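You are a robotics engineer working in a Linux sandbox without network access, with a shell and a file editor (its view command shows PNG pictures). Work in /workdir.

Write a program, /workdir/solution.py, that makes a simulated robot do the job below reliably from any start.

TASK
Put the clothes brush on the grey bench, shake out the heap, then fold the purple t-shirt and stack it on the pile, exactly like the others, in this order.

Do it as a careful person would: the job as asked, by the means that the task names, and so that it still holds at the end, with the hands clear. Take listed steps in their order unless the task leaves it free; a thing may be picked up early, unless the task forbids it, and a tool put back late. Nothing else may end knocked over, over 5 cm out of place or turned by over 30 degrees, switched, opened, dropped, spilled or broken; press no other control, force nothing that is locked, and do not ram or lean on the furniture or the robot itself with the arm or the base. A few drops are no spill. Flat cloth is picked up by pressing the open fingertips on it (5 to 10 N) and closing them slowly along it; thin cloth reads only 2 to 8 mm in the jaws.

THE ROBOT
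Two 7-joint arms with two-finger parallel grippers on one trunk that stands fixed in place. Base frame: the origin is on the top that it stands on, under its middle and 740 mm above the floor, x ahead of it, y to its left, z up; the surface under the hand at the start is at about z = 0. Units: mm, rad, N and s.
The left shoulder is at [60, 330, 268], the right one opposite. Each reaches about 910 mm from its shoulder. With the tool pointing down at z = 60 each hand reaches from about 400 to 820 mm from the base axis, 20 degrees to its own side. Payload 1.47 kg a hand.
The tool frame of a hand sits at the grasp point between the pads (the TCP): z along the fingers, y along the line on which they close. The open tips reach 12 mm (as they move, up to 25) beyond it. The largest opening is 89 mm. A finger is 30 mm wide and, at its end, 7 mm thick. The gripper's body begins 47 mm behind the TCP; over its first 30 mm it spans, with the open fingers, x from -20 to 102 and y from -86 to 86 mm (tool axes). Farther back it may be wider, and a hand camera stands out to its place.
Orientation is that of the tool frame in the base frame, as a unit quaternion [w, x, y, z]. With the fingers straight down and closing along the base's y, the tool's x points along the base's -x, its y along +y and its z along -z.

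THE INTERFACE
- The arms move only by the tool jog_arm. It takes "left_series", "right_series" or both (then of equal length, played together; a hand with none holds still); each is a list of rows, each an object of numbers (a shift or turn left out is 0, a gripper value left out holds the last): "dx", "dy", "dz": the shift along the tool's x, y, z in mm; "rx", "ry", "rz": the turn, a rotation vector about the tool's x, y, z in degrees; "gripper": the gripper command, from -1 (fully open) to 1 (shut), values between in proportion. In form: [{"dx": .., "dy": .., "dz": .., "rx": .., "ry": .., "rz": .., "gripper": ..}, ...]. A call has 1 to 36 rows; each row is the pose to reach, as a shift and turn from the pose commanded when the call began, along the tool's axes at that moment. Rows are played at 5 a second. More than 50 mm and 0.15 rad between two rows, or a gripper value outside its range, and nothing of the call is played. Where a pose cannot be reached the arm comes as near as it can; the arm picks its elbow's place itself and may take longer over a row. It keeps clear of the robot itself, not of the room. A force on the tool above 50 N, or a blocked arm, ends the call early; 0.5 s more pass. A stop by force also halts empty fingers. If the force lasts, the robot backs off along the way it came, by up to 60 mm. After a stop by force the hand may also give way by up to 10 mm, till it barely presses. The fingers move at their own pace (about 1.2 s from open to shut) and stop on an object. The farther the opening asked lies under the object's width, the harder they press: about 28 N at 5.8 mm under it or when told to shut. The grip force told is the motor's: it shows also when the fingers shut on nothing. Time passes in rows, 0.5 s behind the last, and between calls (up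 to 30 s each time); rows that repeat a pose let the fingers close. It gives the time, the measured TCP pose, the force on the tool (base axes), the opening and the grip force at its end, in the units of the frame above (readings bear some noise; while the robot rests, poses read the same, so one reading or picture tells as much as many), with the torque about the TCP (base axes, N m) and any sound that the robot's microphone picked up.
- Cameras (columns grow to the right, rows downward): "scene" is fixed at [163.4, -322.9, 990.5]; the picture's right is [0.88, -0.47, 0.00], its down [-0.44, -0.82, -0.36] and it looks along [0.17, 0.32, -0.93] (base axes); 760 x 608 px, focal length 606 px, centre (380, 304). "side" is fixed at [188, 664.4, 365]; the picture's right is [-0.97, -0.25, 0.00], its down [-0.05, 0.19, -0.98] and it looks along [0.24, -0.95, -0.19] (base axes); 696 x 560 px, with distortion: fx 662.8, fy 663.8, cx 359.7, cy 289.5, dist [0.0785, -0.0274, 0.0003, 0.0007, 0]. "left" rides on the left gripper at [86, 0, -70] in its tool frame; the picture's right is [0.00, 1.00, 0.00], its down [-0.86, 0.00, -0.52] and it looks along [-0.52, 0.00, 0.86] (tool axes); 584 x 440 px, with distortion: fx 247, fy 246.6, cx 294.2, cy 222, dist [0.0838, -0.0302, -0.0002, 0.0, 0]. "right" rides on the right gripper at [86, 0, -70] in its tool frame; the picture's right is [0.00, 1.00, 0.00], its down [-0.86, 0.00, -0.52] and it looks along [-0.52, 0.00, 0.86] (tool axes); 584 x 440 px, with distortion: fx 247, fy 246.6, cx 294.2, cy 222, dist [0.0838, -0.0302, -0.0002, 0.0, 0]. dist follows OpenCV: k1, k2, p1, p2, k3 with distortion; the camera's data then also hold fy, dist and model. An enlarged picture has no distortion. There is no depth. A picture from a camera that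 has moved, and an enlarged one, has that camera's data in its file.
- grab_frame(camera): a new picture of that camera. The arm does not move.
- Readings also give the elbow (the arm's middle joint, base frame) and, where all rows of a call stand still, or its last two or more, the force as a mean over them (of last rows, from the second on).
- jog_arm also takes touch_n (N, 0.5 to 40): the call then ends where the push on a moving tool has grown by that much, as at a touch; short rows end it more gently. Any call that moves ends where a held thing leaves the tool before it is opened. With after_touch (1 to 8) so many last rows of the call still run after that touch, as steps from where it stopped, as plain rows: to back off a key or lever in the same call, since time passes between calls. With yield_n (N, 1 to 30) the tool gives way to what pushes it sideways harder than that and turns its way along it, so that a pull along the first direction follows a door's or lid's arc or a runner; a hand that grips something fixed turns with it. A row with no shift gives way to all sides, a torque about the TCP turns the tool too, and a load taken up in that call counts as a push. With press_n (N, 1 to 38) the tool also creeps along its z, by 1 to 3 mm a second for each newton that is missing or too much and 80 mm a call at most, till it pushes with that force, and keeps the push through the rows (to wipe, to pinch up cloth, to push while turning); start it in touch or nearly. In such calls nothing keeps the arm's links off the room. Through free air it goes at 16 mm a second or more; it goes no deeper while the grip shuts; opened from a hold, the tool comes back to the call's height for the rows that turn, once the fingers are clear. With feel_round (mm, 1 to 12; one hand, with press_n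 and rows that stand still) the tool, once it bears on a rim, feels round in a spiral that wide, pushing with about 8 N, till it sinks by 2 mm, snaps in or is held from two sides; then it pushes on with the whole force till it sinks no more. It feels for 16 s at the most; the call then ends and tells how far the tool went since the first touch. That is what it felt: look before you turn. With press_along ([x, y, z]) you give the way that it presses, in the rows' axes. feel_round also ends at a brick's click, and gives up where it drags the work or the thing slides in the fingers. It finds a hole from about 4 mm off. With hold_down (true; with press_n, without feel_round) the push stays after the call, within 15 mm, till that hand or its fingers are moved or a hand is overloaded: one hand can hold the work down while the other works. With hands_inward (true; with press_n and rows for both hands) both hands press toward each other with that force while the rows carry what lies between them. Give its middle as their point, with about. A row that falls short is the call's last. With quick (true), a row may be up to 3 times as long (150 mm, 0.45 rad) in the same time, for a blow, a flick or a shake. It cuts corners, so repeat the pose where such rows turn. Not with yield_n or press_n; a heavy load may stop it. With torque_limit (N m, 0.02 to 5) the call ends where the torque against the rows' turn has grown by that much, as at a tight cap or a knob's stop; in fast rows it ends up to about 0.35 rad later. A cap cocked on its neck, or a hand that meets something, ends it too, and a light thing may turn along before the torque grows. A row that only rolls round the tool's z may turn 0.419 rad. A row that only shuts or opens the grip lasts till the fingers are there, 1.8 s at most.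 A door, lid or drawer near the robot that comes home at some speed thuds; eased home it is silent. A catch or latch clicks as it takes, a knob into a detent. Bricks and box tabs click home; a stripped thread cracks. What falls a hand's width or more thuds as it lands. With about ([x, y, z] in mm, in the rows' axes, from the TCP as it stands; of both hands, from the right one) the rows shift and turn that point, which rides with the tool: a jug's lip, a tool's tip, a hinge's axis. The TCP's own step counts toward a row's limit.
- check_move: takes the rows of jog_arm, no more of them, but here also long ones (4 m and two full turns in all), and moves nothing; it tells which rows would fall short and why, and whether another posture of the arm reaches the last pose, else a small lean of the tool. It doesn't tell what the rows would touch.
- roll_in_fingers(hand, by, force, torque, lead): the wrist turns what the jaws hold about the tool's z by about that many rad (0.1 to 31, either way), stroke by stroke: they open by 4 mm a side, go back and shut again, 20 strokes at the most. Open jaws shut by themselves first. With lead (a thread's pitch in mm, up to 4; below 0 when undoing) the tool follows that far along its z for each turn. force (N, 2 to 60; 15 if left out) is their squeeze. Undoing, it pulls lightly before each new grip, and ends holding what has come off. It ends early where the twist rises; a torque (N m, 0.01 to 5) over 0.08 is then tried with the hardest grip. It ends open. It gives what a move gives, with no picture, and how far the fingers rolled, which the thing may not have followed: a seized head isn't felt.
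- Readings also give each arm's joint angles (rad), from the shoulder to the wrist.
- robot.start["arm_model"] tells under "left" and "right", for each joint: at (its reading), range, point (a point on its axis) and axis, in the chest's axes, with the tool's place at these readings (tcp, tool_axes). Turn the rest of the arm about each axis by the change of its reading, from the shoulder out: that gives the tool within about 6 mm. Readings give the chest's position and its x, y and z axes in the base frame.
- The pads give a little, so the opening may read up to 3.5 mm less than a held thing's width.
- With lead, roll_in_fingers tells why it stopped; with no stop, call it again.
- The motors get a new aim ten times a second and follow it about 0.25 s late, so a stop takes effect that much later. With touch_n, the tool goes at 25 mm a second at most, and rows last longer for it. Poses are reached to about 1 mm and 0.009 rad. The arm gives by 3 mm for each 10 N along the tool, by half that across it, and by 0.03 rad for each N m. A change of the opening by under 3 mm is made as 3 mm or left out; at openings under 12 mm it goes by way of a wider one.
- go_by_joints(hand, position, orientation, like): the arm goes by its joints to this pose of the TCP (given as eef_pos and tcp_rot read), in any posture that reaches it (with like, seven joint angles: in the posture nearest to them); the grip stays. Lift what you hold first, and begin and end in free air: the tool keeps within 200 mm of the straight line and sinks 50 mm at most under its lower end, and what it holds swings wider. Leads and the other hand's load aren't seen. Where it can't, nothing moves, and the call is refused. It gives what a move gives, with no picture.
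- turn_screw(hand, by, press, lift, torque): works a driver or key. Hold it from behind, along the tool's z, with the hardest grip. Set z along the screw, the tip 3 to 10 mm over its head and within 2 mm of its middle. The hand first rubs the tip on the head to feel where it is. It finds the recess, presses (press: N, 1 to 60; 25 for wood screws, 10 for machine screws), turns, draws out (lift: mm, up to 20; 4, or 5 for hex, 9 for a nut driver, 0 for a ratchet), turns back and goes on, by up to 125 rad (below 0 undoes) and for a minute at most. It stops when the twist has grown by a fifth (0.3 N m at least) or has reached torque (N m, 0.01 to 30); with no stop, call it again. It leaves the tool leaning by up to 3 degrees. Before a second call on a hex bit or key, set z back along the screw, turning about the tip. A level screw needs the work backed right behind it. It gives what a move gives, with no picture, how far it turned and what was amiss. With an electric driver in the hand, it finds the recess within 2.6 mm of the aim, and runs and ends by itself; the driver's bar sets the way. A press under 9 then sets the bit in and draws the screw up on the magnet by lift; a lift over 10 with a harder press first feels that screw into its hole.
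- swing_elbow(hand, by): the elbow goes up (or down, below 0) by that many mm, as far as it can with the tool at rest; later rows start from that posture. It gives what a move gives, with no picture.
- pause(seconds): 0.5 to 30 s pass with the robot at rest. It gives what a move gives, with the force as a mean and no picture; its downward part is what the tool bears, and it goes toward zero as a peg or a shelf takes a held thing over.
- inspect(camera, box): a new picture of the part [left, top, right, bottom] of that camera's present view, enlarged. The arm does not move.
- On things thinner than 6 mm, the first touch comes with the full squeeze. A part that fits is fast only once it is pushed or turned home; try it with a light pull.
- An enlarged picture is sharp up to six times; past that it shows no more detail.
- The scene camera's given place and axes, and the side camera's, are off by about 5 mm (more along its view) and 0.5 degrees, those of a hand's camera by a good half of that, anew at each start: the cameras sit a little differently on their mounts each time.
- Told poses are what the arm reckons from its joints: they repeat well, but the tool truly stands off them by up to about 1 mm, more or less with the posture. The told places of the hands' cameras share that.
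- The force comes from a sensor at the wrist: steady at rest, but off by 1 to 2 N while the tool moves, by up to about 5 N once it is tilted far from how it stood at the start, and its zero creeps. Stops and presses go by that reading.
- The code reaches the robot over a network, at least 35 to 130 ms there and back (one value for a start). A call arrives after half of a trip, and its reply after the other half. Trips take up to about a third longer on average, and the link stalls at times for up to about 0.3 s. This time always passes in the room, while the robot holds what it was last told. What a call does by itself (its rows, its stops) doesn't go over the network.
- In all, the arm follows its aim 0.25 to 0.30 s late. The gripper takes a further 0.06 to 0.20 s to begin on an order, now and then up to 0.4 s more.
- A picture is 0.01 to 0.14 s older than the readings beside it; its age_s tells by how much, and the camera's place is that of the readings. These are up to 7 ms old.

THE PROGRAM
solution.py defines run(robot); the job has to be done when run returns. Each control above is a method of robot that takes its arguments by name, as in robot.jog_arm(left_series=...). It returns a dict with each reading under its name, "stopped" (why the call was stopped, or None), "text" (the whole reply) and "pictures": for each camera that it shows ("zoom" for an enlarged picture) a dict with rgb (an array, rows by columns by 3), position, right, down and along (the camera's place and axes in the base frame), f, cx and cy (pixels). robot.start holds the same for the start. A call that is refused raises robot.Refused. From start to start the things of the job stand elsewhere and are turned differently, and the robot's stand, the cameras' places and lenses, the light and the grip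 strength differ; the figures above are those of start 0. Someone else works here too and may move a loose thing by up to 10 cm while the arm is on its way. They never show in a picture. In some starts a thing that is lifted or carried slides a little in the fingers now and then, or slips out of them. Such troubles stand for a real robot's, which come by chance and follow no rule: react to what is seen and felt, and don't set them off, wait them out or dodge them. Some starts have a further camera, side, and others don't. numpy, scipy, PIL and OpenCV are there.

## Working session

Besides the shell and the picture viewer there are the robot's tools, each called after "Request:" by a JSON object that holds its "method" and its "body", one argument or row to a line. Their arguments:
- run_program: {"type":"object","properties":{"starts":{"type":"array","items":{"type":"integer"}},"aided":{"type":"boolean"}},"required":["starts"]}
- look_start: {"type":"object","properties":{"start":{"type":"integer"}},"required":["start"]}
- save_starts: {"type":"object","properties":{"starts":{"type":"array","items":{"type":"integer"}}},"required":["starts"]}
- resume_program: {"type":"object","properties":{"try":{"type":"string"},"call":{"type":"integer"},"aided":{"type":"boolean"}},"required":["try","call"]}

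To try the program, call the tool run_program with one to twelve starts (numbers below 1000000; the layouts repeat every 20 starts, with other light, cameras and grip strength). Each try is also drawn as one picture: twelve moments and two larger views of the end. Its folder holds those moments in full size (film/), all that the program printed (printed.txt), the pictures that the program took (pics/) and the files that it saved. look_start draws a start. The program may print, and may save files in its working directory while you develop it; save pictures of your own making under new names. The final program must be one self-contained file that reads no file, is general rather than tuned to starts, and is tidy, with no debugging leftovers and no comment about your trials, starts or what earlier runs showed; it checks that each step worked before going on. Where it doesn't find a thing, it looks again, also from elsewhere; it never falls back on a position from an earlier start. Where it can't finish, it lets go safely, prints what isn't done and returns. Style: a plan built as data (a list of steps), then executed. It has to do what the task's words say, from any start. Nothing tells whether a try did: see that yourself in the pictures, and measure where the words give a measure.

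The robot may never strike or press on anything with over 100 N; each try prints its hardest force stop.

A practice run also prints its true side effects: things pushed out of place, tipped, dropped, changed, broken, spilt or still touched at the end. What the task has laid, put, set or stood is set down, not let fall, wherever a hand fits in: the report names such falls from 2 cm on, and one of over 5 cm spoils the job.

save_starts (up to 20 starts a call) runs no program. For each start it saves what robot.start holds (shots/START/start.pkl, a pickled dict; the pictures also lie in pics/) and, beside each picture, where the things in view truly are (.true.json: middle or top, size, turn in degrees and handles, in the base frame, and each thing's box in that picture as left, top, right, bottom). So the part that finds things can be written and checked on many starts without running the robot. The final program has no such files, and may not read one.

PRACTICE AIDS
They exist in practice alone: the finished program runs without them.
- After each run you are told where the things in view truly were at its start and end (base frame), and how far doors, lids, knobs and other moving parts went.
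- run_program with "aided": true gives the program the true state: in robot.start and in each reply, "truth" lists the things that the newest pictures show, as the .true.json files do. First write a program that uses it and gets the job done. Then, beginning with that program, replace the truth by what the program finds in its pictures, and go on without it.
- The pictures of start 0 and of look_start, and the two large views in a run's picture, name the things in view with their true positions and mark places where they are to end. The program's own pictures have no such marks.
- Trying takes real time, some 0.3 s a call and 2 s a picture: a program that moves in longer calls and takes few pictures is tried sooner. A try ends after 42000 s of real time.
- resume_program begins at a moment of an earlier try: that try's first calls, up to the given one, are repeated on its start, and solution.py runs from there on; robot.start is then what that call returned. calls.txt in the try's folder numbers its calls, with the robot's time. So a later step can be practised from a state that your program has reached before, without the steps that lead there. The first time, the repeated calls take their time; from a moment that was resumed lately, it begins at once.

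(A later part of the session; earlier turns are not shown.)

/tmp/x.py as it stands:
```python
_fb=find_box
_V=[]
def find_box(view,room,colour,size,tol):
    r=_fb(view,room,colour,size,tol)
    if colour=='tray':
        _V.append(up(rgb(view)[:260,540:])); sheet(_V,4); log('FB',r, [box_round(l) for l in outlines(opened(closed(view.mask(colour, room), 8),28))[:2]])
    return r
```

```bash
cd /workdir && cat dev/strips.py; cat dev/dbg.py; cat dev/e7.py; cat sim/dry.sh; cat /tmp/c2.py; cat dev/ed.py
```

```text
# strips.py run starts: before and after the second fold
import sys,re,ast,cv2,numpy as np,glob
sys.path.insert(0,'/workdir/dev'); import geo
ims=[]
for s in sys.argv[2:]:
    d=f'/workdir/runs/{sys.argv[1]}_start{s}'; cx,cy=geo.truth(int(s)%20)['grey bench']['top'][:2]; tr=None; L=open(d+'/log.txt').read().split('\n'); step=''
    def pic(n,tr,marks,txt):
        im=cv2.imread(f'{d}/d{n:02d}.png'); k=1.3; im=cv2.resize(im,None,fx=k,fy=k,interpolation=cv2.INTER_CUBIC); px=lambda p:(int((cy+730-p[1])/2.5*k),int((cx+410-p[0])/2.5*k))
        if tr:
            P=ast.literal_eval(re.search(r'own_corners: (\[\[.*?\]\])',tr)[1])+[ast.literal_eval(re.search(r'neck: (\[.*?\])',tr)[1])]
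            for p,t in zip(P,'HhSsN'): cv2.putText(im,t,tuple(np.add(px(p),[-4,5]).tolist()),0,.45,(0,0,255),1)
        for m in marks: cv2.circle(im,px(m),4,(0,255,0),-1)
        im=im[:290,:440].copy(); cv2.putText(im,txt,(3,284),0,.5,(0,255,255),2); return im
    for l in L:
        if '=====' in l: step=l
        if 'TRUE {' in l: tr=l
        if ' FIT ' in l: n=int(l.split()[2]); tr0=tr
        if '> pinch' in l and 'second' in step: marks=[ast.literal_eval(x) for x in re.findall(r'\[.*?\]',l)]
        if 'press_n' in l and 'second' in step: gaps=re.findall(r'gap (\S+)',l)
        if '> check_shape' in l and 'sides' in step and '(70, 45)' not in l:
            ims+=[pic(n,tr0,marks,f'{s} {gaps}'),pic(n+1,tr,[],re.search(r'\], (\(.*?\))',l)[1])]
ims+=[0*ims[0]]*(-len(ims)%4); cv2.imwrite('/tmp/m.png',np.vstack([np.hstack(ims[i:i+4]) for i in range(0,len(ims),4)]))


import time as _time, functools as _ft, traceback as _tb, builtins as _bi
DBG = dict(mock=None, limit=None, job=None, n=0, hours=3.6)
_run = run
class _Limit(BaseException): pass
def _fmt(v):
    if isinstance(v, np.ndarray): return str(v.round(1).tolist())
    if isinstance(v, (float, np.floating)): return f'{v:.1f}'
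    if isinstance(v, dict): return '{' + ', '.join(f'{k}: {_fmt(x)}' for k, x in v.items()) + '}'
    if isinstance(v, (list, tuple)): return '(' + ', '.join(map(_fmt, v)) + ')'
    if isinstance(v, Box): return f'Box{_fmt((v.middle, v.size, v.angle))}'
    if isinstance(v, (str, int, bool, type(None), np.integer, np.bool_)): return str(v)
    return type(v).__name__
def log(*a): _bi.print(f"{DBG['job'].arms.now['clock']:6.1f}", *map(_fmt, a), file=DBG['log'], flush=True)
def _after(cls, name, fn):
    old = getattr(cls, name)
    @_ft.wraps(old)
    def new(self, *a, **k):
        r = old(self, *a, **k)
        try: fn(self, r, *a, **k)
        except Exception: log('dbg error', _tb.format_exc())
        return r
    setattr(cls, name, new)
def _image(shirt):
    v = shirt.view
    im = np.clip(np.exp(np.dstack([v.light + v.tint[..., 1], v.light, v.light + v.tint[..., 0]])) * 190 * v.seen[..., None], 0, 255).astype('u1')
    for c in to_cells(shirt.edge): im[c[1], c[0]] = (0, 255, 255)
    return im
def _save(im, tag):
    r = DBG['job'].room; a, b = to_cells([r.near + 60, r.left - 1120]), to_cells([r.back + 20, r.left + 40]); a = np.maximum(a, 0)
    im = np.ascontiguousarray(im[a[1]:b[1], a[0]:b[0]][::-1, ::-1]); DBG['n'] += 1
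    cv2.putText(im, f"{DBG['n']} {DBG['job'].arms.now['clock']:.0f}s {tag}", (3, 14), 0, .45, (0, 255, 0)); cv2.imwrite(f"d{DBG['n']:02d}.png", im)
def _shirt(self, r, *a, **k):
    DBG['shirt'] = self; _save(_image(self), f'area {area(self.mask) / 1000:.0f} hid {self.hidden:.0f}')
def _fit(self, r, *a, **k):
    f = self.fit; im = _image(f.shirt)
    for part, c in ((f.main, (0, 255, 0)), (f.flap, (255, 200, 0))):
        for p in to_cells(part.place(SEAM)[f.flat(part) > 0]): im[p[1], p[0]] = c
    cv2.polylines(im, [to_cells(f.hold.ends)], False, (0, 0, 255))
    for p in to_cells(f.shirt.printed()): im[p[1], p[0]] = (255, 255, 255)
    spots = f.spots()
    for s in spots.values(): cv2.circle(im, to_cells(s[0]).tolist(), 4, (0, 128, 255))
    DBG['n'] -= 1; _save(im, f'fit {f.score:.0f} up {f.face_up()} hid {f.shirt.hidden:.0f}')
    log('FIT', DBG['n'], f.score, 'held', f.held, 'up', f.face_up(), 'ends', f.fold_ends(), list(spots))
    if m := DBG['mock']:
        log('   true held', DBG.get('held'))
def _send(self, r, rows, options):
    n = self.now; DBG['calls'] = DBG.get('calls', 0) + 1
    log('  jog', len(rows), options, n['stopped'] or '', *[f"| {h[0]} {self.pose(h)[:5].round().astype(int).tolist()} gap {self.gap(h)} g{n[h + '_grip_force']} F{n[h + '_force']} e{np.round(n[h + '_elbow']).astype(int).tolist()} q{_fmt(np.array(n[h + '_joint angles'])[[0, 1, 2, 4, 6]])}" for h in rows[0]])
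    if 'short' in n['text'] or ('press_n' not in options and not n['stopped'] and any(length(self.tcp(h)[0] - rows[-1][h][0]) > 5 for h in rows[-1])):
        log('   TEXT', [self.tcp(h)[0] - rows[-1][h][0] for h in rows[-1]], {k: v for k, v in n.items() if not k.startswith(('left_', 'right_', 'chest', 'pict', 'text', 'truth'))}, n['text'][:520].replace('\n', ' / '), *[n[h + '_joint angles'].__repr__() for h in HANDS])
    if (m := DBG['mock']) and all(m.att.values()): DBG['held'] = np.array([m.c.U[m.att[h][0]].mean(0)[::-1] for h in HANDS])
    if DBG['limit'](): raise _Limit
_after(Shirt, '__init__', _shirt); _after(Job, 'see_fit', _fit); _after(Arms, 'send', _send)
def _trace(name):
    old = getattr(Job, name)
    @_ft.wraps(old)
    def new(self, *a, **k):
        log('>', name, a, k or '')
        r = old(self, *a, **k)
        if r is not None: log('<', name, r)
        return r
    setattr(Job, name, new)
for _n in 'find grasp free_place pinch scoop lay shake_and_trail stretch lay_toward lay_away best_pair second_fold check_shape note_hold carry_tray see_collar within_sides skim draw see_shoulders touch_down take_off_pile'.split():
    if hasattr(Job, _n): _trace(_n)
def _step(step):
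    old = step.action
    def new(job):
        DBG['job'] = job; DBG['step'] = step.name; log('=====', step.name, f"real {(_time.time() - DBG['t0']) / 60:.0f} min")
        if DBG['mock']: DBG['mock'].tag = step.name
        if step.name == DBG.get('until'): raise _Limit
        try: return old(job)
        except Exception as e: log('!!!!!', step.name, repr(e), '' if isinstance(e, Trouble) else _tb.format_exc()); raise
    step.action = new
for _s in PLAN: _step(_s)
def _shot(job, tag):
    if DBG['mock']: return
    DBG['s'] = DBG.get('s', 0) + 1; ims = []
    for cam in ('scene', 'side'):
        if cam in job.robot.start['pictures']: ims.append(cv2.resize(job.robot.grab_frame(camera=cam)['pictures'][cam]['rgb'][..., ::-1], (700, 560)))
    im = np.hstack(ims); cv2.putText(im, f"s{DBG['s']} {job.arms.now['clock']:.0f}s {tag}", (3, 550), 0, .9, (0, 255, 0), 2); cv2.imwrite(f"s{DBG['s']:02d}.jpg", im); log('SHOT', DBG['s'], tag)
for _n in ('shake_and_trail', 'stretch', 'see_shirt', 'see_packet', 'scoop', 'see_collar'): _after(Job, _n, lambda self, r, *a, _n=_n, **k: _shot(self, _n))
_after(Arms, 'unwind', lambda self, r, hand, *a: log('UNWIND', hand, self.now[hand + '_joint angles']))
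_carry = Arms.carry
def _truth(self, r, *a, **k):
    for t in DBG.get('truth') or []:
        if 'purple' in t['name']:
            loc = lambda P: self.pile.local(np.array(P)[..., :2]).round() if self.stacked else np.array(P)[..., :2]
            log('TRUE', {k: (loc(v) if k in ('corners', 'own_corners', 'neck', 'centre') else v) for k, v in t.items() if k not in ('name', 'box')})
        if 'pink' in t['name'] and self.stacked: log('TRUE pink', self.pile.local(t['centre'][:2]), t['yaw'] + 90 - self.pile.angle)
_pic = Job.picture
def _pic2(self, hand):
    grab = self.robot.grab_frame
    class R:
        def grab_frame(_, **k): r = grab(**k); DBG['truth'] = r.get('truth'); return r
    robot, self.robot = self.robot, R()
    try: DBG['pic'] = _pic(self, hand); return DBG['pic']
    finally: self.robot = robot
Job.picture = _pic2
for _n in ('see_shirt', 'see_packet'): _after(Job, _n, _truth)
def _onpile(job, r, ims=[]):
    p = DBG['pic']; t = np.linspace(240, -240, 400); A, B = np.meshgrid(t, t, indexing='ij'); P = job.pile.middle + turned(np.dstack([A, B]), job.pile.angle)
    im = cv2.remap(p['rgb'], *project(p, np.dstack([P, np.full_like(A, 58)])), cv2.INTER_CUBIC).astype('f4'); im = np.clip(im * 215 / np.percentile(im, 97), 0, 255).astype('u1')[..., ::-1].copy()
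    cv2.rectangle(im, (82, 49), (318, 351), (0, 255, 0), 1); ims.append(im); cv2.imwrite('seq.png', np.hstack(ims))
_after(Job, 'see_shoulders', _onpile)
def run(robot):
    DBG.update(log=open('log.txt', 'w'), n=0, t0=_time.time())
    if not DBG['mock']: DBG['limit'] = lambda: _time.time() - DBG['t0'] > DBG['hours'] * 3600 or DBG['job'].arms.now['clock'] > DBG.get('clock', 1e9)
    try: _run(robot)
    except _Limit: print('limit')

import types
_gap = Arms.gap
def _outline(box):
    line = np.array([box.at(*p) for p in ([box.size[0]/2 - 30, box.size[1]/2], [box.size[0]/2, 72], [box.size[0]/2, -72], [box.size[0]/2 - 30, -box.size[1]/2], [-box.size[0]/2, -box.size[1]/2], [-box.size[0]/2, box.size[1]/2])])
    return types.SimpleNamespace(folded=lambda a: box, edge=along_outline(line)[0], print=np.zeros((500, 2)) + 1)
def discard(job):
    job.pinch_edge()
    job.arms.move({'left': [dict(place=[300, min(job.room.left, 500)], z=800, heading=0), dict(place=[60, max(min(job.room.left + 260, 960), 640)], z=700, heading=90), {}, dict(opening=89), {}, {}]})
    Arms.gap = lambda self, hand: max(_gap(self, hand), 3)
    job.rest(*HANDS)
    Job.see_shirt = lambda self, z=5, heaped=False: self.look({hand: np.array([self.room.back - 220, self.hem_y + 335]) + [0, SIDE[hand] * 190] for hand in HANDS}, heading=0) and _outline(self.strip)
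    Job.check_shape = lambda *a: None
    x0 = np.clip(job.room.back - 455, 180, 265); log('x0', x0, 'hem_y', job.hem_y)
    job.strip = Box(np.array([x0 - 12 + 142, job.hem_y + 337]), (675, 284), 90.0)
def first(job):
    job.rest('right'); job.shake_and_trail(740, 160, 140); job.shake_and_trail(840, 300, 0)
    job.see_shirt(); x = job.strip.middle[0] + 150
    job.pinch_line(np.array([[x, job.hem_y + 600], [x, job.hem_y + 25]]))
    job.arms.carry([{"z": 100}, {"place": [HANG_X + 40, job.hem_y + 320], "z": 580, "angle": 90, "width": 570}, {}], speed=80)
    job.lay_toward(); job.see_shirt()
def second(job):
    x = job.strip.middle[0]; spots = {h: job.side_spot(h, p) for h, p in zip(HANDS, (SLEEVE_GRIPS, HEM_GRIPS))}
    job.second_fold = lambda: (spots, np.array([s[0][0] for s in spots.values()]) - x - 142, np.array([1.0, 0]))
    Arms.gap = lambda self, hand: max(_gap(self, hand), 3.6); job.fold_second_side()
def _side_spot(job, hand, points):
    P = [np.array([job.strip.middle[0] + o, job.hem_y + 652 - d]) for d, o in points]
    return min((job.easiest(hand, p, 90)[0] + 10 * k, k, (p, job.easiest(hand, p, 90)[1])) for k, p in enumerate(P))[2]
Job.side_spot = _side_spot
def hem(job):
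    job.seen = _outline(job.strip)
    def collar(angle):
        [job.picture(h) for h in HANDS]; return job.arms.bar()[:2] + 240 * direction(angle)
    job.see_collar = collar
    def packet(hand, above):
        job.look({job.work_with(hand): above}, z=370); job.seen = _outline(job.packet); job.seen.print = np.ones((500, 2))
    job.see_packet = packet
    job.take_hem(); job.fold_hem_over(); job.check_packet()
def stack(job):
    job.take_packet(); job.stack(); job.see_packet('right', job.pile.middle)
    for c in ([200, 15], [165, -15]):
        for how, side in itertools.product(SKIMS, (1, -1)): job.skim(np.array(c), side, *how)
        job.see_packet('right', job.pile.middle)
    job.pinch({'right': (job.pile.at(90, 90), 0)}, top=59); lane = np.array([370, min(job.hem_y + 360, 300)])
    job.arms.move({"right": [{"z": 340}, {"place": lane, "z": 300, "heading": 45}, {"z": 50}, {"opening": 60}, {}, {"z": 220}]}, speed=70)
def _soft(f):
    def g(job):
        try: f(job)
        except (Trouble, job.robot.Refused) as t: log('!!!!! DRY', f.__name__, repr(t)); job.let_go(); job.rest(*HANDS)
    return g
_new = [Step(f.__name__, _soft(f)) for f in (discard, first, second, hem, stack)]
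for _s in _new: _step(_s)
PLAN[3:15] = _new
Arms.carry = _carry
_shot = lambda job, tag: None
#!/bin/bash
cd /workdir; EXTRA=/workdir/dev/e7.py sim/par.sh "lim=200" "$@" | sed 's/ \[.* t \([0-9]*\) pics [0-9]* swings \([0-9]*\) [0-9]*s/ t\1 u\2/' | sed "s/'[^']*discard': ([^)]*),\? \?//g" | cut -c1-420; grep -h '!!!' $(for s in "$@"; do echo /tmp/mk/$s/log.txt; done) | cut -c1-200
import sys; sys.path.insert(0,'/workdir/dev')
from replay import *
ims=[]
for c in cases('026'):
    if c.lay!='lay_toward': continue
    j=quick_job(c); f=j.fit; ends=f.fold_ends()
    if ends is None: continue
    n=f.neck(); im=np.clip(rgb(c.view)*1.3,0,255).astype('u1')
    a,b=to_cells([c.hold.ends[0,0]-25,n[1]-310]),to_cells([c.hold.ends[0,0]+525,n[1]+50]); im=cv2.resize(im[a[1]:a[1]+220,a[0]:a[0]+144],None,fx=1.6,fy=1.6,interpolation=cv2.INTER_CUBIC)
    for p,col in ((ends[0],(0,255,0)),(n,(0,0,255))): cv2.circle(im,((to_cells(p)-a)*1.6).astype(int).tolist(),4,col,-1)
    im=up(im); cv2.putText(im,f"{c.s}-{c.n} {'U' if f.face_up() else 'D'} {n[0]-c.hold.ends[0,0]:.0f} {ends[0,0]-148-c.hold.ends[0,0]:.0f}",(2,14),0,.5,(0,255,255)); ims.append(im)
print(len(ims)); sheet(ims,8)
class Ed:
    def __init__(s,f): s.f=f; s.s=open(f).read()
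    def rep(s,a,b,n=1):
        assert s.s.count(a)==n,(s.s.count(a),a); s.s=s.s.replace(a,b); return s
    def between(s,a,b,new):
        i=s.s.index(a); j=s.s.index(b,i); s.s=s.s[:i]+new+s.s[j:]; return s
    def __enter__(s): return s
    def __exit__(s,t,*a):
        if not t: open(s.f,'w').write(s.s)
```

```bash
cd /workdir; ls runs | tail -30; cat dev/x.py; cat dev/rh.py; cat dev/res.sh
```

```text
017_start78
017_start79
018_start68
019_start68
020_start68
021_start68
022_start68
023_start1
023_start21
023_start61
024_start1
024_start21
024_start61
025_start68
026_start81
026_start82
026_start83
026_start84
026_start85
026_start87
026_start89
026_start92
026_start93
026_start95
026_start96
026_start97
027_start68
028_start68
029_start68
030_start68

def experiment(job, pile, end, low):
    release(job, pile, end, low); park(job); job.work_with = lambda hand: hand; m = -7
    for side in (-1, 1):
        path(job, [(25, m + 62 * side, 88), (100, m + 72 * side, 84), (190, m + 100 * side, 80)], opening=56, speed=14)
    see(job, 'as 027')
    for name in ('skim', 'draw'):
        _after(Job, name, lambda self, r, *a, name=name: (_bi.print(name, _fmt(a)), see(job, f'{name} {a[1]}'), marks(job)))
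    job.unroll(); job.smooth()
    try: job.check_pile(); _bi.print('check ok')
    except Trouble as t: _bi.print('check', t)
    b = job.seen.folded(pile.angle); _bi.print(pile.local(b.middle), b.size, b.angle - pile.angle)

# ---- resume harness
def _ortho(job, p, z=62, size=480, px=400):
    t = np.linspace(size / 2, -size / 2, px); A, B = np.meshgrid(t, t, indexing='ij'); P = job.pile.middle + turned(np.dstack([A, B]), job.pile.angle)
    im = cv2.remap(p['rgb'], *project(p, np.dstack([P, np.full_like(A, z)])), cv2.INTER_CUBIC).astype('f4'); im = np.clip(im * 215 / np.percentile(im, 97), 0, 255).astype('u1')[..., ::-1].copy()
    k = px / size; cv2.rectangle(im, (int(px / 2 - 143 * k), int(px / 2 - 186 * k)), (int(px / 2 + 143 * k), int(px / 2 + 186 * k)), (0, 255, 0), 1); return im
def _sidev(job, px=400):
    A, Z = np.meshgrid(np.linspace(240, -240, px), np.linspace(200, -40, px // 2)); P = job.pile.middle + A[..., None] * direction(job.pile.angle)
    try: p = job.robot.grab_frame(camera='side')['pictures']['side']
    except Exception: return np.zeros((px // 2, px, 3), 'u1')
    im = cv2.remap(p['rgb'], *project(p, np.dstack([P, Z])), cv2.INTER_CUBIC).astype('f4'); return np.clip(im * 215 / np.percentile(im, 97), 0, 255).astype('u1')[..., ::-1].copy()
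_IMS = []
def see(job, tag):
    p = job.look({'right': job.pile.middle}, z=370)[0]; _truth(job, None); im = np.vstack([_ortho(job, p), _sidev(job)]); cv2.putText(im, tag, (3, 14), 0, .5, (0, 255, 255)); _IMS.append(im)
    ims = _IMS + [0 * im] * (-len(_IMS) % 4 * (len(_IMS) > 4)); cv2.imwrite('seq.png', np.vstack([np.hstack(ims[i:i + 4]) for i in range(0, len(ims), 4)]))
    t = [t for t in DBG['truth'] if 'purple' in t['name']][0]; loc = lambda P: np.column_stack([job.pile.local(np.atleast_2d(P)[:, :2]), np.atleast_2d(P)[:, 2:]]).round().astype(int).tolist()
    _bi.print(tag, f"[{(_time.time() - DBG['t0']) / 60:.0f} min] corners", loc(t['corners']), 'own', loc(t['own_corners']), 'neck', loc(t['neck']), 'top', t['top_z'])
    return np.array(loc(t['neck'])[0], float)
def park(job):
    job.arms.move({'left': [{'z': 200}, {'place': [480, 330], 'z': 480, 'heading': 0, **UPRIGHT, 'opening': WIDE_OPEN}]})
def path(job, pts, opening=80, speed=12, across_axis=True, hand='right', **k):
    """pts: (along, across, tip height[, tilt])"""
    pile = job.pile; head = heading_along(hand, pile.at(*pts[0][:2]), pile.angle + (0 if across_axis else 90)); dz = float(np.interp(opening, *FINGER_REACH)) - TIP
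    W = [{'place': pile.at(*p[:2]), 'z': p[2] + dz, 'tilt': p[3] if len(p) > 3 else 0} for p in pts]
    job.arms.move({hand: [{**W[0], 'z': 165, 'heading': head, 'slant': 0, 'opening': opening}]}); job.arms.move({hand: [W[0]]}, speed=STEADY)
    job.arms.move({hand: [*W[1:], {}]}, speed=speed, **k); job.arms.move({hand: [{'z': 165}]}, speed=STEADY)
def run(robot):
    DBG.update(log=open('log.txt', 'w'), n=0, t0=_time.time(), limit=lambda: False)
    robot.start.setdefault('arm_model', _MODEL); job = Job(robot); DBG['job'] = job
    job.room = job.arms.room = _ROOM; job.pile = job.packet = _PILE; job.stacked = True
    job.arms.opening = dict.fromkeys(HANDS, 0.0); job.arms.holding = set(HANDS); job.arms.tilt_and_slant = dict.fromkeys(HANDS, (0.0, 5.0))
    experiment(job, job.pile, job.pile.local(job.arms.bar()[:2])[0], PILE_HEIGHT + 28)
def profile(job):
    job.packet = job.pile; pics = [job.picture('right')]; heights = 12 + PILE_HEIGHT * np.clip(1.2 - job.pile.distance(MAP) / 80, 0, 1)
    job.seen = Shirt(View(pics, heights, job.room)); edge = job.pile.local(job.seen.edge); front = edge[edge[:, 0] > 0]
    mid = np.mean(np.percentile(edge[edge[:, 0] > -20, 1], [3, 97]))
    _bi.print('   mid', round(mid), 'edges', np.percentile(edge, [1, 99], axis=0).T.round().tolist(), 'far', [round(front[np.abs(front[:, 1] - mid - y) < 10, 0].max(initial=0)) for y in range(120, -121, -20)])
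    return mid, {side: np.mean([front[np.abs(front[:, 1] - mid - y * side) < 10, 0].max(initial=0) for y in (45, 65, 85, 105)]) for side in (1, -1)}
def release(job, pile, end, low, sweep=55):
    job.arms.carry([{"place": pile.at(end + 20), "z": low + 8, "slant": -10, "opening": 56}, {},
                    {"place": pile.at(end + 20 + sweep), "z": low + 6, "speed": SLOW}, {"z": low + 100, "slant": 0}])
def stroke(job, a, b, opening=60, force=3, speed=8):
    pile = job.pile; heading = heading_along('right', pile.at(*a), pile.angle)
    job.arms.move({"right": [{"place": pile.at(*a), "z": PILE_HEIGHT + 110, "heading": heading, **UPRIGHT, "opening": opening}, {"z": PILE_HEIGHT + 18, "speed": STEADY}]})
    job.arms.move({"right": [*[{}] * 4, {"place": pile.at(*b)}, {}]}, speed=speed, press_n=force)
    job.arms.move({"right": [{"z": PILE_HEIGHT + 110}]}, speed=STEADY)
def loop(job, n=5, target=156, opening=60, lat=72, out=0):
    for _ in range(n):
        mid, far = profile(job); side = min(far, key=far.get)
        if target - far[side] < 11: break
        a = min(far[side] - 30, 2 * far[side] - target)
        stroke(job, (a, mid + lat * side), (target - 28, mid + (lat + out) * side), opening); see(job, f'side {side} from {a:.0f}')
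def marks(job):
    profile(job); P = job.pile.local(job.seen.print); c = P.mean(0); v = np.linalg.eigh(np.cov(P.T))[1][:, 1]; slope = v[0] / v[1]
    e = job.pile.local(job.seen.edge); mid = np.mean(np.percentile(e[e[:, 0] > -20, 1], [3, 97]))
    near = [round(e[np.abs(e[:, 1] - mid - y) < 12, 0].min(initial=0)) for y in (110, 0, -110)]
    _bi.print('   print', c.round(), len(P), 'slope', round(slope, 3), 'near', near); return c[0] + 216, mid, slope
def fan(job, collar, mid, side, way, opening=56, yaw=20, speed=14):
    pile = job.pile; base = PILE_HEIGHT + np.interp(opening, *FINGER_REACH) - TIP
    first, *rest = ({"place": pile.at(collar + a, mid + side * o), "z": base + h} for a, o, h in way)
    heading = heading_along("right", first["place"], pile.angle + side * yaw)
    job.arms.move({"right": [{**first, "z": base + 110, "heading": heading, **UPRIGHT, "opening": opening}]})
    job.arms.move({"right": [first, {}, *({**p, "speed": speed} for p in rest), {"z": base + 110}]}, speed=STEADY)
def draw(job, a, across, d, side, opening=40, force=3, yaw=20):
    pile = job.pile; heading = heading_along('right', pile.at(a, across), pile.angle + side * yaw)
    job.arms.move({"right": [{"place": pile.at(a, across), "z": PILE_HEIGHT + 110, "heading": heading, **UPRIGHT, "opening": opening}]})
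    job.arms.move({"right": [{"z": PILE_HEIGHT + 16}]}, speed=STEADY)
    job.arms.move({"right": [*[{}] * 4, {"place": pile.at(a + d, across)}, {}]}, speed=8, press_n=force)
    job.arms.move({"right": [{"z": PILE_HEIGHT + 110}]}, speed=STEADY)
#!/bin/bash
bash /workdir/dev/mk.sh p1.py p2.py p3.py p4.py dbg.py _res.py rh.py x.py && python3 /workdir/dev/stub.py | tail -1
```

```bash
cd /workdir && python3 dev/strips.py 026 87 89 95 82 96 97 93 && echo ok
```

```text
ok
```

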